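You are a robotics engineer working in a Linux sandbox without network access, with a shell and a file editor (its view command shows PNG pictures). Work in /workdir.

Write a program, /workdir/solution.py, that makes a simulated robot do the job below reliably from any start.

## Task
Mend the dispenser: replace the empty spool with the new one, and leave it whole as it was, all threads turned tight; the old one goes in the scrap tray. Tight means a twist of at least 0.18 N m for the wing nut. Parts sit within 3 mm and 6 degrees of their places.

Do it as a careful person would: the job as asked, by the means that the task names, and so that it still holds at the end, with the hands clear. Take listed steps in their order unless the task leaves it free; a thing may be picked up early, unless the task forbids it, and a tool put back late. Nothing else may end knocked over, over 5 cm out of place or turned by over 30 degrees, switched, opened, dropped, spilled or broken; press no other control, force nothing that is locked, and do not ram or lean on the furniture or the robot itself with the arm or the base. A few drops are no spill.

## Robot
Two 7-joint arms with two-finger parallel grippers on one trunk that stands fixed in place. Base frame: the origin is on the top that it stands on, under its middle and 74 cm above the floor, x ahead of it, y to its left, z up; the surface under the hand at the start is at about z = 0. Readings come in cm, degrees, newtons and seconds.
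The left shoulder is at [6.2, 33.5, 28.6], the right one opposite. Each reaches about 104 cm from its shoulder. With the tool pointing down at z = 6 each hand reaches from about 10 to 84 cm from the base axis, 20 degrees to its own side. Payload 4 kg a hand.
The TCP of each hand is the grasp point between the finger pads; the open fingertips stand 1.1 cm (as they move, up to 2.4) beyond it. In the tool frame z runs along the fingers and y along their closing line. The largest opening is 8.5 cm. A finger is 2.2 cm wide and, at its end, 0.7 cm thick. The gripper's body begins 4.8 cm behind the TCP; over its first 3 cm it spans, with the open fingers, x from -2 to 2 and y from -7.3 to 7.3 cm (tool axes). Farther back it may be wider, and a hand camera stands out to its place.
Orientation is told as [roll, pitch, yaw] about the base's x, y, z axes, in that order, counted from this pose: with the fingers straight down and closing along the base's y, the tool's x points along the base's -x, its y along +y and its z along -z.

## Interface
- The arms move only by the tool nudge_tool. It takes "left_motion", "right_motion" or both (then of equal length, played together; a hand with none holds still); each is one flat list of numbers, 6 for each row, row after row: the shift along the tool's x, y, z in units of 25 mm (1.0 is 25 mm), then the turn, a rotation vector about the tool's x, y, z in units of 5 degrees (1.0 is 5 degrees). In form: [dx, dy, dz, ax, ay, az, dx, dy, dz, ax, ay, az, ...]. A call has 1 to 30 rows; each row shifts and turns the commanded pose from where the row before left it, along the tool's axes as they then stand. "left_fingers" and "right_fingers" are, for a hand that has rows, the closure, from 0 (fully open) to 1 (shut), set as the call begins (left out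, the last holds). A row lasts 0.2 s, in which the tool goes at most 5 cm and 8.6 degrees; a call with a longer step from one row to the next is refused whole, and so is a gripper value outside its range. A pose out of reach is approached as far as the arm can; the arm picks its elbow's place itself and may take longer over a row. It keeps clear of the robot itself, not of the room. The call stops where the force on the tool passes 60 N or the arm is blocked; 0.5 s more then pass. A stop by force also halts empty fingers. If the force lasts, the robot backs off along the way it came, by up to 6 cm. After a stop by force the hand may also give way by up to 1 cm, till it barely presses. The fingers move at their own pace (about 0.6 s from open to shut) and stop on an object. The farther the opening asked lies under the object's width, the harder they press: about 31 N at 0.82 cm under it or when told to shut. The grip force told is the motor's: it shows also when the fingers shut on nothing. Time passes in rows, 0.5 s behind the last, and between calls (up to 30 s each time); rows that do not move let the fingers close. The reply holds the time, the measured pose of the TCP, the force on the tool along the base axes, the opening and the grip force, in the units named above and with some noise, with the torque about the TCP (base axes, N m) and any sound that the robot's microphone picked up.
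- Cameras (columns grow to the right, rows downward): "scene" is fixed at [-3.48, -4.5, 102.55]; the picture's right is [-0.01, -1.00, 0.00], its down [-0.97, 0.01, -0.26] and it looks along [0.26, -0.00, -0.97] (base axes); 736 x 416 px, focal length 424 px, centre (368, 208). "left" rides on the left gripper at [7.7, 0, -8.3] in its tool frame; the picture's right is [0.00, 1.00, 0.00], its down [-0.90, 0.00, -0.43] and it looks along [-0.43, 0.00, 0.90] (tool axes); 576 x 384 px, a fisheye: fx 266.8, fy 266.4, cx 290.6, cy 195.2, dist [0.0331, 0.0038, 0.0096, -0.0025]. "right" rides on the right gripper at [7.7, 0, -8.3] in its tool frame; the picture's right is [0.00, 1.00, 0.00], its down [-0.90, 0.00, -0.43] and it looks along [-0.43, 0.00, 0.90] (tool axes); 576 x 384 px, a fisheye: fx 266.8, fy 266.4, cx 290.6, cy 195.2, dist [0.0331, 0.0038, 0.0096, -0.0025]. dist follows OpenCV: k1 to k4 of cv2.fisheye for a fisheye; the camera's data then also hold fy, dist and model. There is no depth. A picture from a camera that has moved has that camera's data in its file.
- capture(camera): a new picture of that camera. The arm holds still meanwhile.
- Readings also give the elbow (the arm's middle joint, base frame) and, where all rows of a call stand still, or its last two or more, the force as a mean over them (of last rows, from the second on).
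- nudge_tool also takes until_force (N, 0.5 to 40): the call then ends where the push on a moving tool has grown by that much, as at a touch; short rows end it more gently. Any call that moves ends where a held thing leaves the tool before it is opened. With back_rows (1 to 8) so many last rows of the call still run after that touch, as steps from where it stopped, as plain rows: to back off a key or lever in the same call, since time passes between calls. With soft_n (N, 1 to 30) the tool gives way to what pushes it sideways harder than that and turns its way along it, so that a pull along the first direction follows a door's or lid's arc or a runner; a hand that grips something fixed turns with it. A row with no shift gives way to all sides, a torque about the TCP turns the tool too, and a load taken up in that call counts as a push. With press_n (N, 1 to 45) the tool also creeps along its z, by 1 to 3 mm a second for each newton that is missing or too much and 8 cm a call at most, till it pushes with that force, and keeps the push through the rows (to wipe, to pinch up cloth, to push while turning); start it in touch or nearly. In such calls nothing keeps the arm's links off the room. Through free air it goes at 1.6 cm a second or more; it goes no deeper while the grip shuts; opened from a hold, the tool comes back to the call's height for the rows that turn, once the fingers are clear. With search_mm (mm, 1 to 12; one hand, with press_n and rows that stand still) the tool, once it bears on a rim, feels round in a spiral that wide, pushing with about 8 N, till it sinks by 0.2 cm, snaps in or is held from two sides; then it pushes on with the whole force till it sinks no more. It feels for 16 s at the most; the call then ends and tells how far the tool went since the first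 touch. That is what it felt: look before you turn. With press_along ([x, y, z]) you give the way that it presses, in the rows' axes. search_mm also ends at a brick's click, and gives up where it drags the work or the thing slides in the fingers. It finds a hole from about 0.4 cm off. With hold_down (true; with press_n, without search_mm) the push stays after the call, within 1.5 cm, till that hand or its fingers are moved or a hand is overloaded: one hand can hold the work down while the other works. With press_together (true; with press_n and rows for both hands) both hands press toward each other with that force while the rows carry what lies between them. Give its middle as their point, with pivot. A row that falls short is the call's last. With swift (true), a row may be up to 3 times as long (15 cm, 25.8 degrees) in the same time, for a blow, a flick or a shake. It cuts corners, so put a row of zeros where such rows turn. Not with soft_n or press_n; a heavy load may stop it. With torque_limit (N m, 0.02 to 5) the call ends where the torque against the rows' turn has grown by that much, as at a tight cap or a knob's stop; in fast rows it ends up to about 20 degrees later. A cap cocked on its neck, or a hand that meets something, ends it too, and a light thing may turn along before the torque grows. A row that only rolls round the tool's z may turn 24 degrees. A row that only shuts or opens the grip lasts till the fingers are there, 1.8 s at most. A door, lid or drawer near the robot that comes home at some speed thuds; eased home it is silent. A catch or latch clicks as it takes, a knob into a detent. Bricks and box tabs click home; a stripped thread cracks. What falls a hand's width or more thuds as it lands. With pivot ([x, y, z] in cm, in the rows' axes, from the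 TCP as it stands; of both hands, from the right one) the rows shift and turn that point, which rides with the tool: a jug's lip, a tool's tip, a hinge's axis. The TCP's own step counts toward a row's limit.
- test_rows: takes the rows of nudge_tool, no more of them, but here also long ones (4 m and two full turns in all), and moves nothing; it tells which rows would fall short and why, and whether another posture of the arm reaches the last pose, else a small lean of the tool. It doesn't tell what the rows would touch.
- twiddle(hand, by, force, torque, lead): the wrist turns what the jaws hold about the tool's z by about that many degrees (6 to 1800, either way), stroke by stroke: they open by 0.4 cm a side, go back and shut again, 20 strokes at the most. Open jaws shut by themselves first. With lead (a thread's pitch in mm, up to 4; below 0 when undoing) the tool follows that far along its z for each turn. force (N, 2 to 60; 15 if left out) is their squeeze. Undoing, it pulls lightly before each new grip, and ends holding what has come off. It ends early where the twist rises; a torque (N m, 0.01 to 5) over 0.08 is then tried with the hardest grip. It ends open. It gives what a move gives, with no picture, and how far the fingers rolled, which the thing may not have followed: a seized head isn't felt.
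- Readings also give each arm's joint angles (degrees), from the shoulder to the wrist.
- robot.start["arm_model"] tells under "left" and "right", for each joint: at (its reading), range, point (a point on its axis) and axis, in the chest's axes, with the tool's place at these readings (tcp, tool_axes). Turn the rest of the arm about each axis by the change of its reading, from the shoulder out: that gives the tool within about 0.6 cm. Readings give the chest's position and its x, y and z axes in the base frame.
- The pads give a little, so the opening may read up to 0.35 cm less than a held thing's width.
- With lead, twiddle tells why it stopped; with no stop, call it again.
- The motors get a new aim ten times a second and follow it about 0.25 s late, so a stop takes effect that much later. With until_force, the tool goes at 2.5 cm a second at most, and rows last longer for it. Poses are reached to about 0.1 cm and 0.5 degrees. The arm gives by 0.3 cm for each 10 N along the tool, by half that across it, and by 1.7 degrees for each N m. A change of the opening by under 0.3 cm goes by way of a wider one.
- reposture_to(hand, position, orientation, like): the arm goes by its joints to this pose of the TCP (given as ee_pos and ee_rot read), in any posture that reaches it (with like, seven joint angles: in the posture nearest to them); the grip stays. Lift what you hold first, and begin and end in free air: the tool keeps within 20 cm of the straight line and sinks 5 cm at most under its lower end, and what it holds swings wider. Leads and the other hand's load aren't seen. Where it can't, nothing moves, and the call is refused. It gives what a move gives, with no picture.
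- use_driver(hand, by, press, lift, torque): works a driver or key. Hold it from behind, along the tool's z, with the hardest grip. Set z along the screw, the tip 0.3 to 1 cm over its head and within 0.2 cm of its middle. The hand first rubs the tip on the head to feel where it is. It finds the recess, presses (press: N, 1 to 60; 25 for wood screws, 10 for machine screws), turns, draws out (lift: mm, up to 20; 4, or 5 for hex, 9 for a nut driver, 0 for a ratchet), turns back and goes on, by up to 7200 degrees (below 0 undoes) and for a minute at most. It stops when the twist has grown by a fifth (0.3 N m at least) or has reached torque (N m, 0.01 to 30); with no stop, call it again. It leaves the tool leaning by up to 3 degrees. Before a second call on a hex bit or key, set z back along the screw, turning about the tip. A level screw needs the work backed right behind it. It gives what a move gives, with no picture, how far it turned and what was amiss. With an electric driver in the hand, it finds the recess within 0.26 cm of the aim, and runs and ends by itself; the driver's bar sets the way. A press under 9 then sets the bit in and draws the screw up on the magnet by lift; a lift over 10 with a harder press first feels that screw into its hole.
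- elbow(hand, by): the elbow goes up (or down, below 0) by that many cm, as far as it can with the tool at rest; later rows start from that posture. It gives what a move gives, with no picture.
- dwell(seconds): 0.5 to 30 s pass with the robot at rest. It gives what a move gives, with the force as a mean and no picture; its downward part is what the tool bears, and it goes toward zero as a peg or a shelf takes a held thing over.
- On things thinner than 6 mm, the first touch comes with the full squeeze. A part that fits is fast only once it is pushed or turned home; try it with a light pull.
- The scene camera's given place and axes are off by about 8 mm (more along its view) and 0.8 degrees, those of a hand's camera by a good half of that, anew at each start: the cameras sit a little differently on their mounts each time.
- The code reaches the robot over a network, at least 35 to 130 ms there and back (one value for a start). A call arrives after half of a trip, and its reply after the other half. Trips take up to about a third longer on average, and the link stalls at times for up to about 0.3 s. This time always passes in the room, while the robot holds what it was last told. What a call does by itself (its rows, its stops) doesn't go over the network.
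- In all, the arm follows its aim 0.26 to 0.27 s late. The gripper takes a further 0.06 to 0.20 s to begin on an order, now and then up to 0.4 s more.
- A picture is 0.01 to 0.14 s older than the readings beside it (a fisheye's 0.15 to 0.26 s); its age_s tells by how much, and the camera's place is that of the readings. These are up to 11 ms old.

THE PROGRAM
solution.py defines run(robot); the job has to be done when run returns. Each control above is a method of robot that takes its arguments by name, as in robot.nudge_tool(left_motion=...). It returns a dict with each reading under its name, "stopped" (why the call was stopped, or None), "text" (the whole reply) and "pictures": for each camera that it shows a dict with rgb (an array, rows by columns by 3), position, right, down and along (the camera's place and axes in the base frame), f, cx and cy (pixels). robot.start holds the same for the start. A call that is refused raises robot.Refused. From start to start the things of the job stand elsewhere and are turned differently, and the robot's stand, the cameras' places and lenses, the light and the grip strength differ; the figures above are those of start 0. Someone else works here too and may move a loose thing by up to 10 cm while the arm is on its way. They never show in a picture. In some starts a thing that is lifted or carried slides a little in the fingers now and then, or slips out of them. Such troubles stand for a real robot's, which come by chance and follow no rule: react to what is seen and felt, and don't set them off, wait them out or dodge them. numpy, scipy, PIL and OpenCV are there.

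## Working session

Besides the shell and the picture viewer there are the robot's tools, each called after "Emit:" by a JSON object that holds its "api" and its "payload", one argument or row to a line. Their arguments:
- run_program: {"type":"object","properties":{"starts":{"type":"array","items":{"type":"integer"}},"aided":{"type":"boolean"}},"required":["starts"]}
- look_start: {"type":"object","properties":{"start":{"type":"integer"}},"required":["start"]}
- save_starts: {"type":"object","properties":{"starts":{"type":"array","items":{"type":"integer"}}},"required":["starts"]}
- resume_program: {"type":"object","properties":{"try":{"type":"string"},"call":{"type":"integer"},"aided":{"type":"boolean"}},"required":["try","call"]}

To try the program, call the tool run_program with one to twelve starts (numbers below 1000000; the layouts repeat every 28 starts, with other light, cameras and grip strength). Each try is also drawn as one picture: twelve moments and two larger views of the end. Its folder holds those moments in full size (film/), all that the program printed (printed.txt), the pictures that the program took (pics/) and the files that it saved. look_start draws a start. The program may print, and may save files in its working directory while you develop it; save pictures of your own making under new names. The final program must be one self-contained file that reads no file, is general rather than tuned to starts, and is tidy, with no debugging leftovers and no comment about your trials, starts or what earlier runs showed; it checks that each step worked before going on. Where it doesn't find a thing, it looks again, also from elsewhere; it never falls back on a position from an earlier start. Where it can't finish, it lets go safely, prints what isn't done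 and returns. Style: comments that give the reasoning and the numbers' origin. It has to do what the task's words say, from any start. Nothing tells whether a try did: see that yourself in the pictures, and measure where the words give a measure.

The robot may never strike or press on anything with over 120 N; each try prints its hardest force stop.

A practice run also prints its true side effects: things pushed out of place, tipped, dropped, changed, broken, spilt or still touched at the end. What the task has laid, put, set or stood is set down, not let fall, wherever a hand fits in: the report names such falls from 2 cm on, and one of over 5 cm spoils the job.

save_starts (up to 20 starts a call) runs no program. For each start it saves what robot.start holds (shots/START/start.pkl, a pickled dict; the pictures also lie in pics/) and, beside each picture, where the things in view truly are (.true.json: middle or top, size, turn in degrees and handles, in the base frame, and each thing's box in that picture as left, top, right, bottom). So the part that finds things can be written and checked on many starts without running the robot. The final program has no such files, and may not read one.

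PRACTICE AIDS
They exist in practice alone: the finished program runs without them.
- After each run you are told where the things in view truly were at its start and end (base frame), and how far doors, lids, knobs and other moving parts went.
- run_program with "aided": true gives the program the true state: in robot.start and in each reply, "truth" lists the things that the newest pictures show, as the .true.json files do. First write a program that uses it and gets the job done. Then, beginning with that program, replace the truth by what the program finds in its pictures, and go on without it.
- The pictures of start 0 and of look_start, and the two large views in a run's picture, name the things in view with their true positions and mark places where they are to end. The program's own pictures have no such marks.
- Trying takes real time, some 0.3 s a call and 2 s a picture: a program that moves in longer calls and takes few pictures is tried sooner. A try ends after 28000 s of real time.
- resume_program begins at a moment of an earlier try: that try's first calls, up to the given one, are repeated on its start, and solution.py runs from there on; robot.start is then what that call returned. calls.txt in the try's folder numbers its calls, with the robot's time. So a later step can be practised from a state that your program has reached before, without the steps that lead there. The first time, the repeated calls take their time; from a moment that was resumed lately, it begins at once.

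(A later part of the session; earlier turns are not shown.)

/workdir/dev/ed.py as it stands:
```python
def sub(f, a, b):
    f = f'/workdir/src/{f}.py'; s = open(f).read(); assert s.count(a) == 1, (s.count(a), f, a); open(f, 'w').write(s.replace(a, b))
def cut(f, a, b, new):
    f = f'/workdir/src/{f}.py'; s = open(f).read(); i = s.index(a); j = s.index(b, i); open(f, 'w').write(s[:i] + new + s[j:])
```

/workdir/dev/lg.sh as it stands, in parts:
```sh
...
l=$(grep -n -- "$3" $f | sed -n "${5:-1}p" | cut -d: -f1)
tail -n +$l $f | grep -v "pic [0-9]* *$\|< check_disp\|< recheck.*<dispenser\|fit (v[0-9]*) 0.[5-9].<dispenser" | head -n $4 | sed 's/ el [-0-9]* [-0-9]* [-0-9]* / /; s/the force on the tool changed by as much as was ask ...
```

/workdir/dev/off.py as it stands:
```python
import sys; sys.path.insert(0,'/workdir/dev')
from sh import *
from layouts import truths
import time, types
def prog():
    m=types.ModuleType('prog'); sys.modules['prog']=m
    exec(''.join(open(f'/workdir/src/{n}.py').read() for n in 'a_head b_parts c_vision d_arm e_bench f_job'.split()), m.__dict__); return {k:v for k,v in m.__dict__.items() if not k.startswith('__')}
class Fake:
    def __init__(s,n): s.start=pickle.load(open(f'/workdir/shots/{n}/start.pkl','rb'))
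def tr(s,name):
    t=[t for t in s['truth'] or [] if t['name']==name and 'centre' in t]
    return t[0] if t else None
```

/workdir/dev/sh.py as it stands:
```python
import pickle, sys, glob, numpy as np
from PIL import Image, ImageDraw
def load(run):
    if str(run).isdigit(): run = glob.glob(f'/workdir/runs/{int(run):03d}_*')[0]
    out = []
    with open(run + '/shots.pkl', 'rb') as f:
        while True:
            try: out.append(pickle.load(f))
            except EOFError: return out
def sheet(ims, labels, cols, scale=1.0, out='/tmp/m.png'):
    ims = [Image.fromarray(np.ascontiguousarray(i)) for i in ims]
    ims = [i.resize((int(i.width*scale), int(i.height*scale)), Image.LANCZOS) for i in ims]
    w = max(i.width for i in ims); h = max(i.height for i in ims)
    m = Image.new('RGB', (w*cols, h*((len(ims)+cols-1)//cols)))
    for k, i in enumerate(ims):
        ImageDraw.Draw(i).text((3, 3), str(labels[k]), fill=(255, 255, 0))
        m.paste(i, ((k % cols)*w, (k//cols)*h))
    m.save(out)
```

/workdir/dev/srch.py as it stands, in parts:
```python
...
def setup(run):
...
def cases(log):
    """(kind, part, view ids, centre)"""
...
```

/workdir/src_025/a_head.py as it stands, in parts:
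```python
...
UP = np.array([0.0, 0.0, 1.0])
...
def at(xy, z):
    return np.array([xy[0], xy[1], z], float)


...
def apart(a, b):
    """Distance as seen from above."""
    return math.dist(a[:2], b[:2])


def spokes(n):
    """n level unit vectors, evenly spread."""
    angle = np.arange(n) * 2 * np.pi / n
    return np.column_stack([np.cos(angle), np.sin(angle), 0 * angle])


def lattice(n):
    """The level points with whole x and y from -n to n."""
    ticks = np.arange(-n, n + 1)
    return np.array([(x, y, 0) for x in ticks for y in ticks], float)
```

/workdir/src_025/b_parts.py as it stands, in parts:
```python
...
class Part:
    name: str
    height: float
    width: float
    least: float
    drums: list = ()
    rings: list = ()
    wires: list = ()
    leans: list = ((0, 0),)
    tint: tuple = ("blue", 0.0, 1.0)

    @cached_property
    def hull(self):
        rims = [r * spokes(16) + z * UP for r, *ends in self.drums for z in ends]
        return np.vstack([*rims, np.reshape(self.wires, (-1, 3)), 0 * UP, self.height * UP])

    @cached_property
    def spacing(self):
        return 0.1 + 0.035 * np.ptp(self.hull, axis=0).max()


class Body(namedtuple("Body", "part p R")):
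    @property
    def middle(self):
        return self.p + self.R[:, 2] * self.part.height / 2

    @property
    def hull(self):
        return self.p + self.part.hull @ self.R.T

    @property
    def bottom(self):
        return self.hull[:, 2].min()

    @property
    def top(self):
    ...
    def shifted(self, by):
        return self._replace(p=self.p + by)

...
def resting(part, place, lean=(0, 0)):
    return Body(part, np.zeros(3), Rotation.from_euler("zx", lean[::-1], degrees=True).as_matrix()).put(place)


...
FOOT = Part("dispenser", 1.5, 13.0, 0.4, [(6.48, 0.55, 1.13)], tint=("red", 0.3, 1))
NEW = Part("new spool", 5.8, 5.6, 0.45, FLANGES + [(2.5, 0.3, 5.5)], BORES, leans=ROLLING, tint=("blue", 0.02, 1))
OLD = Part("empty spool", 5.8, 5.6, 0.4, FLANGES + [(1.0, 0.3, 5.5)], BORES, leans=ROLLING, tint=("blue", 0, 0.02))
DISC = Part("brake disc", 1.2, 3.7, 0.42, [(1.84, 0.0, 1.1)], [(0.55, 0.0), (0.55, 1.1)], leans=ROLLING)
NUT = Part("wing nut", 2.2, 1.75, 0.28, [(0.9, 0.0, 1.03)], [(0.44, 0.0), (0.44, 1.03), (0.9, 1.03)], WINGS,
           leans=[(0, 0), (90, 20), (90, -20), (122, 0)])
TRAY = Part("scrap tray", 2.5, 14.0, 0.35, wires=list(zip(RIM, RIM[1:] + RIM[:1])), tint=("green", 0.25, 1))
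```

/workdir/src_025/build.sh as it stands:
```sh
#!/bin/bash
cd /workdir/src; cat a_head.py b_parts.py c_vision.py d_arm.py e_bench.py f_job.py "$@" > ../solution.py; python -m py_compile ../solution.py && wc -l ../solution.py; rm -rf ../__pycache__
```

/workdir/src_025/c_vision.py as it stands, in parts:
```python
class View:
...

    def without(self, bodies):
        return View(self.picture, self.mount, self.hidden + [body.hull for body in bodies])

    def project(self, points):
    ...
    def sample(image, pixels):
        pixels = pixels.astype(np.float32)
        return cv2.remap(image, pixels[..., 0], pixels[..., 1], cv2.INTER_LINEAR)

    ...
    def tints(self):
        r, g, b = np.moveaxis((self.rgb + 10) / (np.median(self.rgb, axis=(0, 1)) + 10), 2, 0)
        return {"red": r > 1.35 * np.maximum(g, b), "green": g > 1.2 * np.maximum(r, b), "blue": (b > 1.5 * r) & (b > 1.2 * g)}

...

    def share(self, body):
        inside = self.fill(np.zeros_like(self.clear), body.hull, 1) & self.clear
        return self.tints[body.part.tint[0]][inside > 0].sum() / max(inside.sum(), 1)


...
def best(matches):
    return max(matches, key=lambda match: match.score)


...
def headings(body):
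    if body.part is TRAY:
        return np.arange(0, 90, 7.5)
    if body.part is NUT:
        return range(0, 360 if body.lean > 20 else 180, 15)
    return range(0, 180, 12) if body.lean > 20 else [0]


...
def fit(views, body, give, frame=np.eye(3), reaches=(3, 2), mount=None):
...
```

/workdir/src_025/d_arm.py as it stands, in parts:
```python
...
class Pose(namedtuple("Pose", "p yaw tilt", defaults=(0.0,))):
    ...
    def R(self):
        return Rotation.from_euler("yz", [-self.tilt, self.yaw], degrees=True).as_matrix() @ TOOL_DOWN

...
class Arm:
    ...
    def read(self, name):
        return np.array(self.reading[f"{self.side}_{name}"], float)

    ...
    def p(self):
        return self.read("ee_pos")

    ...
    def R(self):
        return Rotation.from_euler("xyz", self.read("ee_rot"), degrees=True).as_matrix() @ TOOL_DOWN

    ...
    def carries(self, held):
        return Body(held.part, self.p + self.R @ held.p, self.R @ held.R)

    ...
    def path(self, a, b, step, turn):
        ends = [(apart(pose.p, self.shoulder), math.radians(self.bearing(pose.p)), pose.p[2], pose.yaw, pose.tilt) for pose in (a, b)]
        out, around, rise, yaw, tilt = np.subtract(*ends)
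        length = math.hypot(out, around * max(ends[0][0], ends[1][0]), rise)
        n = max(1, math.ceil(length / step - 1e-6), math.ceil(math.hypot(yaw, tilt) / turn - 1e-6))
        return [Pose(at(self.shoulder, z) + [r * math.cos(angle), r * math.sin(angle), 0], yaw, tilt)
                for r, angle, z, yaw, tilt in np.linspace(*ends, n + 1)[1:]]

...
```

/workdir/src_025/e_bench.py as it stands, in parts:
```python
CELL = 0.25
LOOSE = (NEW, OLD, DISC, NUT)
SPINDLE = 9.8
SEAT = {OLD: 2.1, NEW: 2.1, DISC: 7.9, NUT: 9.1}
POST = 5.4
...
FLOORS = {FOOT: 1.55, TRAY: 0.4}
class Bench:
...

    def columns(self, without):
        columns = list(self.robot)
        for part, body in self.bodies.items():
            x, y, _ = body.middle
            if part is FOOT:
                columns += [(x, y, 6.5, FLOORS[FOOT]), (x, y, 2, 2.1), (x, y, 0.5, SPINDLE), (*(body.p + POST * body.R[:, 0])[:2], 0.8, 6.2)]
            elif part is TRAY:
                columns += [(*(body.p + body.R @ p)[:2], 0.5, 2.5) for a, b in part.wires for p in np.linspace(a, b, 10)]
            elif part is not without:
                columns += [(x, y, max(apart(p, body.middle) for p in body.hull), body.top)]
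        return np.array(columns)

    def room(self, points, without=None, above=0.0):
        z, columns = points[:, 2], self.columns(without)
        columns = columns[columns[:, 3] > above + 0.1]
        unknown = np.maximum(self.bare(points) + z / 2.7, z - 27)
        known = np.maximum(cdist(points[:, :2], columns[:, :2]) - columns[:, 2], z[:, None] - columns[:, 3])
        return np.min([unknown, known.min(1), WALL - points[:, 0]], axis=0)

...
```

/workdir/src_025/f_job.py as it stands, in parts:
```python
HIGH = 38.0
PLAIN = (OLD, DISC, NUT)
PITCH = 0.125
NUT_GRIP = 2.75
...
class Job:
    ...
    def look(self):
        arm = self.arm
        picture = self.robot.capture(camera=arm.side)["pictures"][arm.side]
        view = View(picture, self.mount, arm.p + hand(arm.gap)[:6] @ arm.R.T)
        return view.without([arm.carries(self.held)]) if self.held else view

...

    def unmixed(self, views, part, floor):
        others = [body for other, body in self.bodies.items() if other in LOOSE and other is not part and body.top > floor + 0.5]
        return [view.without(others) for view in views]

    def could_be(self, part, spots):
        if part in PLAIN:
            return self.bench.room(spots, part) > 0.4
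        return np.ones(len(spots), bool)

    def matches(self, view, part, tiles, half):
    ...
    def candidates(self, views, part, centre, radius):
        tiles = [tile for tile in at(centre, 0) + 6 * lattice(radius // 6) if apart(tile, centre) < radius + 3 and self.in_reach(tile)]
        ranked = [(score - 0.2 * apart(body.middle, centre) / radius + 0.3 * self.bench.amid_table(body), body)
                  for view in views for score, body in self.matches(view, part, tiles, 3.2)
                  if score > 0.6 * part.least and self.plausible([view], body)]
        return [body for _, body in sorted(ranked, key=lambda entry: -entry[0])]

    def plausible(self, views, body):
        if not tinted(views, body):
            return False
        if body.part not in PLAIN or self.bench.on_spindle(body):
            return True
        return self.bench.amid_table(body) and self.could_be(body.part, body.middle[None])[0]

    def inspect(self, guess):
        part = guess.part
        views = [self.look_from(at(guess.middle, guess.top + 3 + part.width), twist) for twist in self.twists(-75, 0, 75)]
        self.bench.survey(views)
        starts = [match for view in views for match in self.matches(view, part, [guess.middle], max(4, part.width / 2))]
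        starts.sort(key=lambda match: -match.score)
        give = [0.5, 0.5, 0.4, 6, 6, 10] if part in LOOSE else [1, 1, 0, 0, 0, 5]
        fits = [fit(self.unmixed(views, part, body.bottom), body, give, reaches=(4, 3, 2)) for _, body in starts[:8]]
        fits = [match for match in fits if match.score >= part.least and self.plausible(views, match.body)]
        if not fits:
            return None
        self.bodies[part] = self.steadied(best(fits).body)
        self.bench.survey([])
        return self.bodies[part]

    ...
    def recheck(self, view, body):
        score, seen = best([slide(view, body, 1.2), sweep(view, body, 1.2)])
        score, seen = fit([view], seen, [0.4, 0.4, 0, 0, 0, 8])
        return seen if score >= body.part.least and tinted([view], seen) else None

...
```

```bash
cd /workdir; python - <<'E'
import sys; sys.path.insert(0,'dev')
from ed import *
sub('a_head','def lattice(n):','''def drum(place, radius, low, high):
    """Points on the two rims of an upright cylinder."""
    return np.vstack([at(place, z) + radius * spokes(16) for z in (low, high)])


def lattice(n):''')
sub('b_parts','''        rims = [r * spokes(16) + z * UP for r, *ends in self.drums for z in ends]
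''','''        rims = [drum((0, 0), *size) for size in self.drums]
''')
sub('b_parts','''    @cached_property
    def spacing(self):''','''    @cached_property
    def solid(self):
        return np.vstack([0.75 * r * spokes(8) + (low + high) / 2 * UP for r, low, high in self.drums])

    @cached_property
    def spacing(self):''')
sub('b_parts','''    @property
    def bottom(self):''','''    @property
    def solid(self):
        return self.p + self.part.solid @ self.R.T

    @property
    def bottom(self):''')
sub('b_parts','leans=[(0, 0), (90, 20), (90, -20), (122, 0)])','leans=[(0, 0), (90, 20), (90, -20), (122, 0), (180, 0)])')
sub('c_vision','''    def without(self, bodies):
        return View(self.picture, self.mount, self.hidden + [body.hull for body in bodies])
''','''    def without(self, hulls):
        return View(self.picture, self.mount, self.hidden + hulls)
''')
sub('c_vision','''    def share(self, body):''','''    def shows_through(self, body):
        return self.sample(np.uint8(self.tints["red"] | self.tints["green"]), self.project(body.solid)[None]).mean()

    def share(self, body):''')
sub('c_vision','range(0, 360 if body.lean > 20 else 180, 15)','range(0, 360 if 20 < body.lean < 160 else 180, 15)')
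cut('e_bench','    def columns(self','    def room(self','''    def fixtures(self):
        columns = list(self.robot)
        if foot := self.bodies.get(FOOT):
            x, y, _ = foot.p
            columns += [(x, y, 6.5, FLOORS[FOOT]), (x, y, 2, 2.1), (x, y, 0.5, SPINDLE), (*(foot.p + POST * foot.R[:, 0])[:2], 0.8, 6.2)]
        if tray := self.bodies.get(TRAY):
            columns += [(*(tray.p + tray.R @ p)[:2], 0.6, 2.5) for a, b in TRAY.wires for p in np.linspace(a, b, 15)]
        return columns

    def loose(self, without):
        return [body for part, body in self.bodies.items() if part in LOOSE and part is not without]

    def columns(self, without):
        return np.array(self.fixtures() + [(*body.middle[:2], max(apart(p, body.middle) for p in body.hull), body.top)
                                           for body in self.loose(without)])

    def others(self, part, floor):
        hulls = [body.hull for body in self.loose(part) if body.top > floor + 0.5]
        if part in PLAIN:
            hulls += [drum((x, y), radius, floor, top) for x, y, radius, top in self.fixtures()[len(self.robot):] if top > floor + 0.5]
        return hulls

''')
sub('e_bench','LOOSE = (NEW, OLD, DISC, NUT)\n','LOOSE = (NEW, OLD, DISC, NUT)\nPLAIN = (OLD, DISC, NUT)\n')
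sub('f_job','PLAIN = (OLD, DISC, NUT)\n','')
sub('f_job','view.without([arm.carries(self.held)])','view.without([arm.carries(self.held).hull])')
cut('f_job','    def unmixed(','    def could_be','''    def unmixed(self, views, part, floor):
        return [view.without(self.bench.others(part, floor)) for view in views]

''')
sub('f_job','max(4, part.width / 2))]','1.5 + part.width / 2)]')
E
cat > dev/srch2.py <<'E'
from srch import *
from multiprocessing import Pool
def work(a):
    run,pick=a
    job,S,V,known,bodies,log=setup(run); out=[]
    C=[c for c in cases(log) if c[0]=='inspect' and c[1] in PLAIN and c[2][2]<len(S)]
    for n,(_,part,ids,c) in enumerate(C):
        t=known[ids[2]][part]; true=apart(c,t['centre'])<3
        if not pick(n,true,part): continue
        job.bodies.clear(); job.bodies.update(bodies(ids[0],part)); views=[V(i) for i in ids]
        it=iter(views); job.look_from=lambda *a: next(it)
        rec=[]
        import prog as P
        old=P.fit
        def f(*a,**k): r=old(*a,**k); rec.append(r); return r
        P.fit=f; t0=time.process_time(); job.seats[NUT]=SPINDLE
        r=job.inspect(resting(part,at(c,0)).shifted(c-resting(part,at(c,0)).middle)); P.fit=old
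        job.bodies.pop(part,None)
        ok=[m for m in rec if job.plausible(views,m.body)]
        s=''
        if ok:
            m=best(ok); s=f"{m.score:.2f} z{m.body.middle[2]:.1f} l{m.body.lean:.0f} e{apart(m.body.middle,t['centre']):.1f} thru{np.mean([v.shows_through(m.body) for v in views]):.2f} dF{apart(m.body.middle,job.bodies[FOOT].p):.1f} dT{apart(m.body.middle,job.bodies[TRAY].p):.1f}"
        out.append(f"{run[-7:]} v{ids[0]} {part.name[:4]} {'TRUE' if true else 'false'} tz{t['centre'][2]} tt{t['tilt']} {'ACC' if r else 'rej'} {s} {time.process_time()-t0:.0f}s")
    return out
def pk(n,true,part): return (true and n<30) or n%int(sys.argv[1])==0
if __name__=='__main__':
    runs=sorted(glob.glob('/workdir/runs/025_*'))
    if len(sys.argv)>2: runs=[f'/workdir/runs/025_start{n}' for n in sys.argv[2:]]
    with Pool(2) as p:
        for o in p.imap_unordered(work,[(r,pk) for r in runs]): print('\n'.join(o),flush=True)
E
cd dev; OMP_NUM_THREADS=1 timeout 560 python srch2.py 6 > /tmp/o1.txt; grep TRUE /tmp/o1.txt | cut -c3-; grep false /tmp/o1.txt | grep ACC | cut -c3-; grep -c false /tmp/o1.txt
```

```text
tart2 v16 wing TRUE tz0.7 tt123 ACC 0.56 z0.6 l121 e0.1 thru0.00 dF9.3 dT18.5 8s
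tart2 v20 wing TRUE tz1.1 tt0 ACC 0.51 z1.1 l7 e0.1 thru0.00 dF14.9 dT18.4 6s
tart2 v28 empt TRUE tz2.9 tt180 ACC 0.85 z2.9 l0 e0.1 thru0.01 dF10.7 dT17.9 4s
tart2 v40 brak TRUE tz0.6 tt0 ACC 0.81 z0.6 l2 e0.1 thru0.00 dF16.1 dT35.9 2s
tart2 v50 wing TRUE tz10.9 tt0 ACC 0.50 z10.9 l1 e0.1 thru0.00 dF0.1 dT20.0 6s
tart0 v16 wing TRUE tz1.1 tt0 ACC 0.53 z1.1 l1 e0.0 thru0.04 dF7.5 dT30.0 9s
tart0 v20 wing TRUE tz1.1 tt0 ACC 0.56 z1.1 l1 e0.1 thru0.00 dF15.9 dT38.4 7s
tart0 v26 brak TRUE tz8.5 tt0 ACC 0.85 z8.5 l2 e0.0 thru0.00 dF0.1 dT23.4 3s
tart0 v46 wing TRUE tz2.5 tt92 ACC 0.37 z2.3 l100 e0.0 thru0.00 dF4.6 dT27.4 11s
tart0 v55 wing TRUE tz2.5 tt92 ACC 0.42 z2.5 l92 e0.1 thru0.00 dF4.7 dT27.4 9s
tart0 v64 wing TRUE tz2.5 tt92 ACC 0.41 z2.3 l119 e0.3 thru0.00 dF4.6 dT27.5 13s
tart0 v68 wing TRUE tz0.9 tt90 ACC 0.47 z0.9 l85 e0.2 thru0.00 dF13.9 dT36.5 6s
tart0 v72 wing TRUE tz0.7 tt123 ACC 0.52 z0.6 l118 e0.2 thru0.00 dF14.7 dT37.2 7s
tart0 v76 wing TRUE tz0.7 tt123 ACC 0.49 z0.6 l123 e0.1 thru0.00 dF15.1 dT37.5 7s
tart0 v80 wing TRUE tz0.7 tt123 ACC 0.47 z0.6 l123 e0.1 thru0.00 dF15.1 dT37.4 7s
tart0 v84 wing TRUE tz0.7 tt123 ACC 0.46 z0.6 l122 e0.1 thru0.00 dF15.0 dT37.4 6s
tart0 v88 wing TRUE tz0.7 tt123 ACC 0.48 z0.6 l122 e0.1 thru0.00 dF15.1 dT37.4 5s
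tart0 v92 wing TRUE tz0.7 tt123 ACC 0.46 z0.6 l123 e0.1 thru0.00 dF15.0 dT37.3 6s
tart0 v96 wing TRUE tz0.7 tt123 ACC 0.51 z0.7 l122 e0.1 thru0.00 dF14.9 dT37.3 5s
tart0 v100 wing TRUE tz0.7 tt123 ACC 0.48 z0.6 l121 e0.1 thru0.00 dF15.0 dT37.3 5s
tart0 v104 wing TRUE tz0.7 tt123 ACC 0.49 z0.7 l123 e0.2 thru0.00 dF15.0 dT37.4 5s
tart0 v108 wing TRUE tz0.7 tt123 ACC 0.52 z0.6 l122 e0.1 thru0.00 dF15.0 dT37.3 5s
art23 v16 wing TRUE tz1.1 tt0 ACC 0.48 z1.1 l1 e0.0 thru0.00 dF16.0 dT18.5 4s
art23 v24 brak TRUE tz0.6 tt0 ACC 0.72 z0.6 l2 e0.1 thru0.00 dF9.8 dT20.8 2s
art23 v32 empt TRUE tz2.7 tt90 ACC 0.54 z2.8 l88 e0.1 thru0.00 dF16.2 dT18.7 3s
art23 v37 empt TRUE tz3.3 tt180 ACC 0.86 z3.4 l0 e0.1 thru0.00 dF24.8 dT2.0 3s
art23 v65 wing TRUE tz1.1 tt0 ACC 0.54 z1.1 l2 e0.1 thru0.00 dF13.8 dT21.8 4s
art24 v19 wing TRUE tz1.1 tt0 ACC 0.51 z1.1 l3 e0.1 thru0.00 dF9.9 dT31.1 6s
art24 v23 wing TRUE tz1.1 tt0 ACC 0.47 z1.1 l2 e0.0 thru0.00 dF16.0 dT35.4 5s
art24 v31 empt TRUE tz2.9 tt0 ACC 0.88 z3.0 l1 e0.1 thru0.03 dF11.0 dT13.7 4s
art25 v16 wing TRUE tz10.9 tt0 ACC 0.55 z10.8 l1 e0.0 thru0.00 dF0.0 dT24.9 11s
art25 v24 brak TRUE tz0.6 tt0 ACC 0.72 z0.6 l1 e0.0 thru0.00 dF8.9 dT33.7 4s
art25 v32 empt TRUE tz5.0 tt0 ACC 0.87 z5.0 l0 e0.1 thru0.00 dF0.1 dT24.9 4s
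art25 v56 wing TRUE tz1.1 tt0 ACC 0.52 z1.1 l2 e0.1 thru0.00 dF10.8 dT34.8 6s
art22 v19 wing TRUE tz1.1 tt180 ACC 0.38 z0.9 l179 e0.1 thru0.00 dF10.8 dT39.1 5s
tart3 v16 wing TRUE tz1.1 tt0 ACC 0.57 z1.1 l1 e0.1 thru0.00 dF9.6 dT30.9 6s
tart3 v26 empt TRUE tz5.0 tt0 ACC 0.89 z5.0 l0 e0.1 thru0.00 dF0.1 dT27.2 4s
tart3 v60 wing TRUE tz1.1 tt0 ACC 0.51 z1.1 l2 e0.1 thru0.00 dF9.6 dT30.2 7s
tart3 v64 wing TRUE tz1.1 tt0 ACC 0.56 z1.1 l3 e0.0 thru0.00 dF16.1 dT17.4 5s
art35 v16 wing TRUE tz1.1 tt0 ACC 0.49 z1.1 l1 e0.0 thru0.00 dF12.0 dT15.7 5s
tart4 v16 wing TRUE tz10.9 tt0 ACC 0.56 z10.8 l1 e0.1 thru0.00 dF0.1 dT21.1 7s
art27 v16 wing TRUE tz1.1 tt0 ACC 0.54 z1.1 l3 e0.1 thru0.00 dF8.1 dT31.4 7s
art27 v22 wing TRUE tz1.1 tt0 ACC 0.52 z1.1 l4 e0.1 thru0.00 dF8.1 dT31.4 8s
art27 v61 wing TRUE tz1.1 tt0 ACC 0.54 z1.1 l3 e0.1 thru0.00 dF8.1 dT31.4 6s
art27 v100 wing TRUE tz1.1 tt0 ACC 0.50 z1.1 l3 e0.1 thru0.00 dF8.1 dT31.4 8s
tart5 v20 empt TRUE tz3.4 tt108 rej 0.35 z2.7 l7 e0.7 thru0.04 dF17.0 dT8.6 5s
tart5 v152 empt TRUE tz3.4 tt108 rej 0.37 z3.2 l87 e0.5 thru0.01 dF18.0 dT7.6 6s
tart6 v19 wing TRUE tz1.1 tt0 ACC 0.47 z1.1 l6 e0.1 thru0.00 dF8.6 dT27.9 8s
tart6 v23 wing TRUE tz1.1 tt0 ACC 0.50 z1.1 l0 e0.0 thru0.00 dF15.9 dT33.9 5s
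tart6 v29 brak TRUE tz0.6 tt0 ACC 0.85 z0.6 l1 e0.1 thru0.00 dF10.8 dT30.8 2s
tart6 v53 brak TRUE tz8.5 tt0 ACC 0.88 z8.5 l1 e0.0 thru0.00 dF0.0 dT20.2 3s
art22 v443 wing false tz1.1 tt180 ACC 0.35 z0.4 l133 e45.7 thru0.00 dF43.9 dT40.4 3s
tart5 v219 empt false tz3.4 tt108 ACC 0.47 z2.9 l87 e0.6 thru0.06 dF18.0 dT7.7 4s
tart5 v264 empt false tz3.4 tt108 ACC 0.44 z3.2 l85 e0.3 thru0.04 dF17.8 dT7.8 3s
tart5 v396 empt false tz3.4 tt108 ACC 0.45 z2.9 l88 e0.6 thru0.06 dF18.0 dT7.7 4s
tart5 v419 empt false tz3.4 tt108 ACC 0.42 z2.8 l80 e0.4 thru0.04 dF17.3 dT8.3 4s
tart5 v464 empt false tz3.4 tt108 ACC 0.40 z3.1 l85 e0.3 thru0.01 dF18.0 dT7.6 6s
tart6 v65 wing false tz1.1 tt0 ACC 0.32 z9.6 l88 e13.6 thru0.08 dF1.9 dT22.1 10s
tart6 v189 wing false tz1.1 tt0 ACC 0.32 z1.5 l87 e35.3 thru0.00 dF22.7 dT2.7 4s
tart6 v224 wing false tz1.1 tt0 ACC 0.30 z0.9 l115 e35.1 thru0.00 dF22.6 dT2.4 5s
tart6 v323 wing false tz1.1 tt0 ACC 0.30 z1.2 l10 e36.5 thru0.00 dF24.5 dT3.2 11s
60
```

```bash
cd /workdir; cat > dev/t5.py <<'E'
from srch import *
job,S,V,known,bodies,log=setup('/workdir/runs/025_start5')
t=known[22][OLD]; print(t['centre'],t['tilt'],t['yaw'])
for i in (20,152,219,264):
    job.bodies.clear(); job.bodies.update(bodies(i,OLD)); views=[V(j) for j in (i,i+1,i+2)]
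    st=sorted([m for v in views for m in job.matches(v,OLD,[np.array(t['centre'])],4.3)],key=lambda m:-m.score)[:8]
    for give,re_ in (([.5,.5,.4,6,6,10],(4,3,2)),([.5,.5,.6,15,15,10],(8,5,3,2)),([.7,.7,.7,20,20,15],(12,8,6,4,3,2))):
        m=best([fit(job.unmixed(views,OLD,b.bottom),b,give,reaches=re_) for _,b in st]); print(i,re_,f'{m.score:.2f}',m.body.middle.round(1),round(m.body.lean),m.body.R[:,2].round(2))
ims=[S[j]['pic']['rgb'] for j in (20,21,22)]; sheet(ims,[20,21,22],3,0.8)
E
cd dev; python t5.py; grep -h "fit (v[0-9]*) .*wing nut" ../runs/02[345]*/log.txt | awk '{e=sqrt($(NF-9)^2+$(NF-8)^2); if (e<0.4) print substr($3,1,4)}' | sort -n | awk '{a[NR]=$1} END{print NR, a[1],a[2],a[3],a[5],a[8],a[int(NR/10)],a[int(NR/2)]}'
```

```text
[23.4, -40.9, 3.4] 108 -169.0
20 (4, 3, 2) 0.39 [ 22.9 -41.2   2.9] 87 [0.54 0.84 0.05]
20 (8, 5, 3, 2) 0.59 [ 23.6 -40.8   3.1] 75 [0.54 0.8  0.26]
20 (12, 8, 6, 4, 3, 2) 0.65 [ 23.5 -40.9   3. ] 69 [0.53 0.77 0.35]
152 (4, 3, 2) 0.41 [ 22.9 -41.1   2.8] 86 [0.55 0.83 0.06]
152 (8, 5, 3, 2) 0.60 [ 23.6 -40.8   3.2] 74 [0.55 0.79 0.27]
152 (12, 8, 6, 4, 3, 2) 0.61 [ 23.5 -40.7   3.4] 73 [0.55 0.78 0.29]
219 (4, 3, 2) 0.47 [ 22.9 -40.6   2.9] 86 [0.72 0.69 0.06]
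219 (8, 5, 3, 2) 0.56 [ 23.2 -40.8   3.4] 75 [0.6  0.76 0.26]
219 (12, 8, 6, 4, 3, 2) 0.65 [ 23.5 -40.9   3. ] 69 [0.52 0.78 0.36]
264 (4, 3, 2) 0.43 [ 24.1 -40.4   2.4] 88 [0.59 0.81 0.03]
264 (8, 5, 3, 2) 0.61 [ 23.6 -40.8   3.1] 74 [0.55 0.79 0.28]
264 (12, 8, 6, 4, 3, 2) 0.63 [ 23.5 -41.    3.5] 74 [0.53 0.8  0.28]
164 0.06 0.22 0.34 0.34 0.36 0.41 0.55
```

View /tmp/m.png

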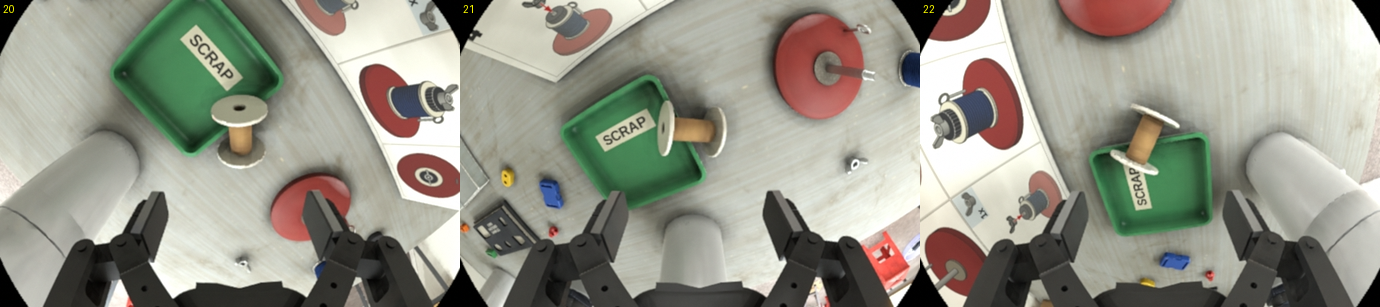

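```bash
cd /workdir; f=runs/025_start0/log.txt; n=$(grep -n "D(.*t[1-9][0-9]" $f | head -1 | cut -d: -f1); sed -n "$((n-16)),$((n+3))p" $f | grep -v "fit (\|pic " | sed 's/ el [-0-9]* [-0-9]* [-0-9]* / /; s/^ *//' | cut -c1-190; grep -m1 "<dispenser" $f | cut -c1-120; grep "recheck.*<dispenser" $f | tail -1 | cut -c1-100; echo; f=runs/025_start27/log.txt;  n=$(grep -n "fingers met" $f | head -1 | cut -d: -f1); sed -n "$((n-10)),$((n+1))p" $f | grep -v "fit (\|pic " | sed 's/ el [-0-9]* [-0-9]* [-0-9]* / /; s/^ *//' | cut -c1-190;  grep "recheck.*<dispenser" $f | tail -1 | cut -c1-100; n=$(grep -n "out of reach" $f | head -1 | cut -d: -f1); sed -n "$((n-4)),$((n+2))p" $f | sed 's/^ *//' | cut -c1-290
```

```text
< inspect = <wing nut 28.29 -10.49 2.27 h86 l119 err -0.31 -0.09 tz 2.5 ty -85.0 tt 92> [48.2s]
< find = <wing nut 28.29 -10.49 2.27 h86 l119 err -0.31 -0.09 tz 2.5 ty -85.0 tt 92> [153.7s]
< choose generator = (P[28.1 -11.0 3.8 y-235 t24], False) [1.5s]
958 r n9 {'right': 0.23} p 28.16 -11.08 7.09 r 0.0 -24.1 124.2 F 0.7 0.0 -0.5 Tz -0.03 gap 6.63 q7 -84 
< recheck v67 <wing nut 28.29 -10.49 2.27 h86 l119 err -0.31 -0.09 tz 2.5 ty -85.0 tt 92> = <wing nut 28.35 -9.90 2.27 h89 l119 err -0.25 0.50 tz 2.5 ty -85.0 tt 92> [0.3s]
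959 r n1  p 28.18 -10.52 7.10 r 0.0 -24.1 124.2 F -0.7 -0.1 -0.1 Tz 0.0 gap 6.63 q7 -85 
960 r n2  p 28.20 -10.35 7.11 r 0.0 -24.1 124.2 F 0.9 0.1 -0.4 Tz -0.04 gap 6.63 q7 -85 
963 r n13 {'until': 6} p 28.18 -10.36 3.62 r -0.1 -24.1 124.2 F 0.5 -0.6 2.0 Tz -0.02 gap 6.63 q7 -84 
965 r n3 {'right': 1.0} p 28.18 -10.60 4.28 r 0.1 -23.9 124.3 F -1.6 -5.9 21.2 Tz -0.01 gap 1.28 q7 -84 S(26.5 -6.3 5.0 y-63 t1) D(26.5 -6.3 8.5 y-73 t1) N(29.0 -10.8 2.6 y-22 t77)
967 r n4 {'until': 8} p 28.26 -10.39 5.56 r -0.1 -23.9 124.2 F 1.4 -2.2 -1.9 Tz -0.03 gap 1.28 q7 -84 F(26.5 -6.2 4.9 y-65 t0) S(26.5 -6.2 5.0 y-66 t0) D(26.5 -6.2 8.5 y-76 t0) N(29.1 -10.6 
> park
> set_down [32.0 -21.3 0.0]
 < candidates (vs) dispenser [34.0 -33.0 38.0] 60 = (<dispenser 26.63 -6.26 5.10 h0 l0 err 0.03 0.04 tz 4.9 ty -65.0 tt 
    < recheck v38 <dispenser 26.54 -6.27 0.75 h24 l0 err 0.04 0.03 tz 4.9 ty -65.0 tt 0> = <dispense

< inspect = <wing nut 26.15 -54.30 1.10 h3 l0 err -0.05 -0.00 tz 1.1 ty 3.0 tt 0> [30.4s]
< find = <wing nut 26.15 -54.30 1.10 h3 l0 err -0.05 -0.00 tz 1.1 ty 3.0 tt 0> [92.1s]
< choose generator = (P[26.1 -54.3 2.7 y-162 t0], True) [1.4s]
314 r n6 {'right': 0.51} p 26.18 -54.25 6.00 r -0.2 0.3 -162.3 F 0.5 0.4 0.8 Tz 0.03 gap 4.18 q7 10 
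< recheck v19 <wing nut 26.15 -54.30 1.10 h3 l0 err -0.05 -0.00 tz 1.1 ty 3.0 tt 0> = <wing nut 26.13 -54.31 1.10 h3 l0 err -0.07 -0.01 tz 1.1 ty 3.0 tt 0> [0.2s]
315 r n1  p 26.11 -54.34 6.00 r -0.2 0.4 -162.3 F 0.6 0.6 -0.7 Tz -0.02 gap 4.18 q7 10 
317 r n13 {'until': 6} p 26.14 -54.23 3.53 r -0.2 0.4 -162.3 F 0.0 -0.5 1.8 Tz 0.0 gap 4.23 q7 4  stopped in row 10 : the force on the tool changed by as much as was asked
! pick Trouble('the fingers met something on the way down to the wing nut')
> recover wing nut
   < recheck v13 <dispenser 31.63 -48.23 0.75 h-20 l0 err -0.07 0.07 tz 4.9 ty -109.0 tt 0> = <dispe
1442 r n4 {'until': 8} p 26.29 -54.07 4.74 r -0.3 8.0 61.7 F -0.7 0.3 -0.1 Tz -0.02 gap 1.78 q7 7 el 46 -25 38 N(26.0 -54.5 3.1 y35 t4) dH[0.39 0.06 -0.02]
> park
> set_down [19.4 -58.5 0.0]
< choose generator = (P[19.3 -58.4 2.8 y-212 t-8], None) [2.3s]
1446 r n15  p 24.23 -55.46 5.15 r -0.1 8.3 87.9 F 0.3 -0.5 -0.1 Tz 0.0 gap 1.78 q7 43 el 46 -29 43 N(24.2 -55.9 3.5 y61 t4) dH[0.30 0.02 -0.02] right hand out of reach, approached as far as the arm can: row 5 (row 5: joint 1 at its end (1 is at the shoulder); short by 0.6 cm and 5.0 degree
! set_down OutOfReach('a place is out of reach')
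! park OutOfReach('a place is out of reach')
```

```bash
cd /workdir; f=runs/025_start0/log.txt; n=$(grep -n "D(.*t[1-9][0-9]" $f | head -1 | cut -d: -f1); sed -n "$((n-5)),$((n+8))p" $f | grep -v "fit (\|pic " | sed 's/ el [-0-9]* [-0-9]* [-0-9]* / /; s/^ *//' | cut -c1-290 | tail -8; grep -o "D([^)]*)" $f | tail -5;  grep -n "D(.*9\.5" $f | cut -c1-250 | head -2; grep "<dispenser" runs/025_start27/log.txt | tail -1 | cut -c1-200; grep -o "F([^)]*)" runs/025_start27/log.txt | uniq | tail -3; awk '/ el /{for(i=1;i<NF;i++) if($i=="el") print $1, $(i-1), $(i+1),$(i+2),$(i+3)}' runs/025_start27/log.txt | awk 'NR%18==0' | tr '\n' ';'
```

```text
967 r n4 {'until': 8} p 28.26 -10.39 5.56 r -0.1 -23.9 124.2 F 1.4 -2.2 -1.9 Tz -0.03 gap 1.28 q7 -84 F(26.5 -6.2 4.9 y-65 t0) S(26.5 -6.2 5.0 y-66 t0) D(26.5 -6.2 8.5 y-76 t0) N(29.1 -10.6 3.8 y-22 t77) dH[0.93 -0.57 -0.68]
> park
> set_down [32.0 -21.3 0.0]
< choose generator = (P[32.1 -23.2 2.4 y-86 t-58], None) [2.2s]
978 r n30  p 31.94 -22.19 18.72 r -0.1 51.2 -98.6 F 0.0 0.0 -0.6 Tz 0.02 gap 1.28 q7 106 S(26.5 -6.2 5.0 y-71 t0) D(25.2 -5.4 9.5 y-95 t43) N(31.6 -20.3 18.9 y144 t117) dH[0.91 -0.62 -0.72]
981 r n10  p 32.05 -23.10 5.19 r 0.2 58.0 -85.9 F -0.4 0.5 0.4 Tz -0.01 gap 1.28 q7 120 N(31.3 -21.3 5.6 y164 t120) dH[0.96 -0.62 -0.68]
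983 r n16 {'until': 4} p 32.13 -23.16 2.21 r 0.2 58.0 -85.9 F 0.5 -0.5 0.3 Tz -0.02 gap 1.28 q7 120 N(31.4 -21.4 2.6 y164 t120) dH[0.92 -0.61 -0.71] stopped in row 8 : the force on the tool changed by as much as was asked
984 r n3 {'right': 0.34} p 32.12 -23.17 2.21 r 0.1 58.0 -86.0 F -0.2 -0.5 0.2 Tz 0.01 gap 5.6 q7 120 N(30.8 -19.3 0.9 y128 t90) dH[0.61 -1.05 2.01]
D(26.5 -6.2 11.4 y-61 t0)
D(26.5 -6.3 8.5 y-59 t0)
D(26.5 -6.3 8.5 y-73 t1)
D(26.5 -6.2 8.5 y-76 t0)
D(25.2 -5.4 9.5 y-95 t43)
532:   978 r n30  p 31.94 -22.19 18.72 r -0.1 51.2 -98.6 F 0.0 0.0 -0.6 Tz 0.02 gap 1.28 q7 106 el 11 -63 58 S(26.5 -6.2 5.0 y-71 t0) D(25.2 -5.4 9.5 y-95 t43) N(31.6 -20.3 18.9 y144 t117) dH[0.91 -0.62 -0.72]
   < recheck v13 <dispenser 31.63 -48.23 0.75 h-20 l0 err -0.07 0.07 tz 4.9 ty -109.0 tt 0> = <dispenser 31.62 -48.21 0.75 h-20 l0 err -0.08 0.09 tz 4.9 ty -109.0 tt 0> [0.1s]
F(31.6 -48.3 4.9 y-109 t0)
79 -83 16 -41 69;128 -84 15 -41 69;178 -84 15 -41 69;217 65 10 -50 67;318 3 11 -58 62;484 -3 30 -52 57;694 -108 12 -50 67;925 -12 5 -67 54;1131 116 22 -26 67;1358 -8 37 -13 48;1467 64 29 -30 64;
```

```bash
cd /workdir; python - <<'E'
import sys; sys.path.insert(0,'dev')
from ed import *
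cut('b_parts','    @cached_property\n    def solid','    @cached_property\n    def spacing','')
cut('b_parts','    @property\n    def solid','    @property\n    def bottom','')
cut('c_vision','    def shows_through','    def share','')
sub('b_parts','Part("wing nut", 2.2, 1.75, 0.28,','Part("wing nut", 2.2, 1.75, 0.34,')
sub('f_job','''        give = [0.5, 0.5, 0.4, 6, 6, 10] if part in LOOSE else [1, 1, 0, 0, 0, 5]
        fits = [fit(self.unmixed(views, part, body.bottom), body, give, reaches=(4, 3, 2)) for _, body in starts[:8]]
''','''        fits = [self.refined(views, body) for _, body in starts[:8]]
''')
sub('f_job','    def inspect(self, guess):','''    def refined(self, views, body):
        views = self.unmixed(views, body.part, body.bottom)
        if body.part not in LOOSE:
            return fit(views, body, [1, 1, 0, 0, 0, 5], reaches=(4, 3, 2))
        if body.lean < 20 or body.part is NUT:
            return fit(views, body, [0.5, 0.5, 0.4, 6, 6, 10], reaches=(4, 3, 2))
        return fit(views, body, [0.5, 0.5, 0.6, 15, 15, 10], reaches=(8, 5, 3, 2))

    def inspect(self, guess):''')
sub('f_job','return seen if score >= body.part.least and','return seen if score >= min(body.part.least, 0.8 * body.part.least) and')
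E
sed -i 's/min(body.part.least, 0.8 \* body.part.least)/0.85 * body.part.least/' src/f_job.py
sed -i 's/ thru{np.mean(\[v.shows_through(m.body) for v in views\]):.2f}//' dev/srch2.py
cat > dev/srch3.py <<'E'
from srch import *
from multiprocessing import Pool
def work(run):
    job,S,V,known,bodies,log=setup(run); out=[]
    C=[c for c in cases(log) if c[0]=='find' and c[2][1]<len(S)]
    seen=set()
    for n,(_,part,ids,c) in enumerate(C):
        t=known[min(ids[1]+3,len(S)-1)][part]; key=(part,round(t['centre'][0]),round(t['centre'][1]),round(c[0]/4),round(c[1]/4))
        if key in seen or n>8: continue
        seen.add(key)
        job.bodies.clear(); job.bodies.update(bodies(ids[0],part)); views=[V(i) for i in ids]; job.seats[NUT]=SPINDLE
        t0=time.process_time(); cand=job.candidates(views,part,c,24); u=[]
        for b in cand:
            if all(math.dist(b.middle,x.middle)>3 for x in u): u.append(b)
        rank=[i for i,b in enumerate(u) if math.dist(b.middle,t['centre'])<2]
        out.append(f"{run[-7:]} v{ids[0]} {part.name[:4]} tz{t['centre'][2]} tt{t['tilt']} d{apart(c,t['centre']):.0f} rank {rank[:1]} of {len(u)} {time.process_time()-t0:.0f}s "+' '.join(f"z{b.middle[2]:.1f}/F{apart(b.middle,job.bodies[FOOT].p):.0f}/T{apart(b.middle,job.bodies[TRAY].p):.0f}" for b in u[:min(4,rank[0] if rank else 4)]))
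    return out
if __name__=='__main__':
    with Pool(2) as p:
        for o in p.imap_unordered(work,sorted(glob.glob('/workdir/runs/025_*'))): print('\n'.join(o),flush=True)
E
cd dev; OMP_NUM_THREADS=1 timeout 575 python srch3.py > /tmp/o2.txt; grep -c "rank \[0\]" /tmp/o2.txt; grep -v "rank \[0\]" /tmp/o2.txt | cut -c3-; grep "rank \[0\]" /tmp/o2.txt | awk '{printf "%s:%s ",$3,$NF}'
```

```text
20
tart0 v41 wing tz2.5 tt92 d1 rank [1] of 21 58s z10.0/F2/T22
tart0 v50 wing tz2.5 tt92 d0 rank [1] of 17 64s z10.0/F2/T22
art22 v14 wing tz1.1 tt180 d5 rank [1] of 30 72s z10.0/F2/T28
art22 v114 wing tz1.1 tt180 d45 rank [] of 18 35s z1.3/F28/T4 z1.1/F24/T3 z1.5/F32/T6 z0.7/F19/T7
art22 v266 wing tz1.1 tt180 d36 rank [] of 23 54s z1.1/F27/T3 z1.3/F23/T3 z6.7/F15/T25 z1.1/F20/T7
art22 v310 wing tz1.1 tt180 d38 rank [] of 22 32s z1.3/F28/T5 z8.8/F2/T24 z1.5/F32/T6 z1.5/F23/T4
art22 v403 wing tz1.1 tt180 d50 rank [] of 10 11s z1.1/F45/T42 z1.1/F30/T26 z1.1/F48/T48 z1.1/F43/T45
art22 v419 wing tz1.1 tt180 d55 rank [] of 10 8s z1.1/F44/T41 z0.9/F31/T22 z0.7/F32/T27 z1.1/F41/T40
art24 v14 wing tz1.1 tt0 d0 rank [1] of 27 69s z10.0/F2/T26
art25 v51 wing tz1.1 tt0 d0 rank [1] of 27 72s z10.0/F2/T26
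wing:67s empt:13s brak:6s wing:60s wing:60s brak:9s wing:51s brak:8s empt:16s new:1s new:2s wing:52s empt:15s new:3s new:1s wing:49s wing:55s brak:9s empt:13s new:2s 
```

```bash
cd /workdir; f=runs/025_start5/log.txt; n=$(grep -n "passed its limit" $f | head -1 | cut -d: -f1); sed -n "$((n-14)),$((n+8))p" $f | grep -v "fit (\|pic " | sed 's/^ *//' | cut -c1-210;  grep -o "T([^)]*)" $f | uniq | tail -4 | tr '\n' ' '
```

```text
2420 r n13 {'right': 0.0} p 47.76 -58.95 13.96 r -0.1 0.0 147.8 F -0.8 -0.7 -0.7 Tz 0.01 gap 8.52 q7 26 el 33 -36 61 
2423 r n13 {'right': 0.0} p 47.73 -59.00 13.93 r 0.0 0.0 -137.2 F -0.3 -0.1 0.1 Tz -0.03 gap 8.52 q7 90 el 30 -40 63 
> inspect <empty spool 52.24 -66.45 2.81 h0 l90 err 28.84 -25.55 tz 3.4 ty -169.0 tt 108>
2430 r n8 {'right': 0.0} p 51.07 -67.42 14.83 r 1.9 0.1 -122.4 F -12.0 3.1 15.7 Tz -0.11 gap 8.41 q7 106 el 31 -46 60 
2442 r n30 {'right': 0.0} p 51.21 -67.07 17.42 r -1.4 -0.1 111.7 F -3.3 -0.7 2.2 Tz 0.04 gap 8.59 q7 -8 el 35 -42 58  stopped in row 30 : the force on the tool passed its limit at 60 N (the readings are from af
! inspect Trouble('stopped in row 30 (right hand): the force on the tool passed its limit at 60 N (the readings are from after the stop); the commanded pose is 
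! find Trouble('stopped in row 30 (right hand): the force on the tool passed its limit at 60 N (the readings are from after the stop); the commanded pose is 
! pick Trouble('stopped in row 30 (right hand): the force on the tool passed its limit at 60 N (the readings are from after the stop); the commanded pose is 
> recover empty spool
2443 r n3 {'right': 0.0} p 51.20 -67.10 17.53 r -0.3 0.2 111.7 F -3.3 -0.5 4.5 Tz 0.11 gap 8.68 q7 -9 el 35 -42 58 
2445 r n10 {'until': 8} p 51.32 -67.15 22.30 r 0.3 -0.1 111.7 F 0.0 -0.6 -0.8 Tz -0.02 gap 8.52 q7 -12 el 34 -42 59 
> pick empty spool
> find empty spool [23.0 -40.9 2.6]
T(23.5 -33.0 1.3 y-90 t0) T(24.4 -34.2 1.2 y-93 t0) T(24.4 -34.1 1.3 y-93 t0) 
```

```bash
cd /workdir; python - <<'E'
import sys; sys.path.insert(0,'dev')
from sh import *
import re
log=open('runs/025_start5/log.txt').read().split('\n')
n=[i for i,l in enumerate(log) if 'passed its limit' in l][0]
k=[int(re.search(r'pic (\d+)',l).group(1)) for l in log[:n] if re.search(r'pic (\d+)',l)][-1]
S=load('runs/025_start5')
b=np.array(Image.open('runs/025_start5/bench.png').convert('RGB'))
b2=np.array(Image.open('runs/024_start6/bench.png').convert('RGB'))
sheet([b,b2,S[k-1]['pic']['rgb'],S[k]['pic']['rgb']],['bench 025_5','bench 024_6',k-1,k],2,0.9)
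print([ (t['name'],t['centre'],t['yaw'],t.get('size')) for s in S[:4] for t in s['truth'] if 'leaflet' in t['name']][:1])
E
```

```text
[('leaflet', [46.6, -48.6, 13.3], -87.0, [42.0, 19.3, 26.5])]
```

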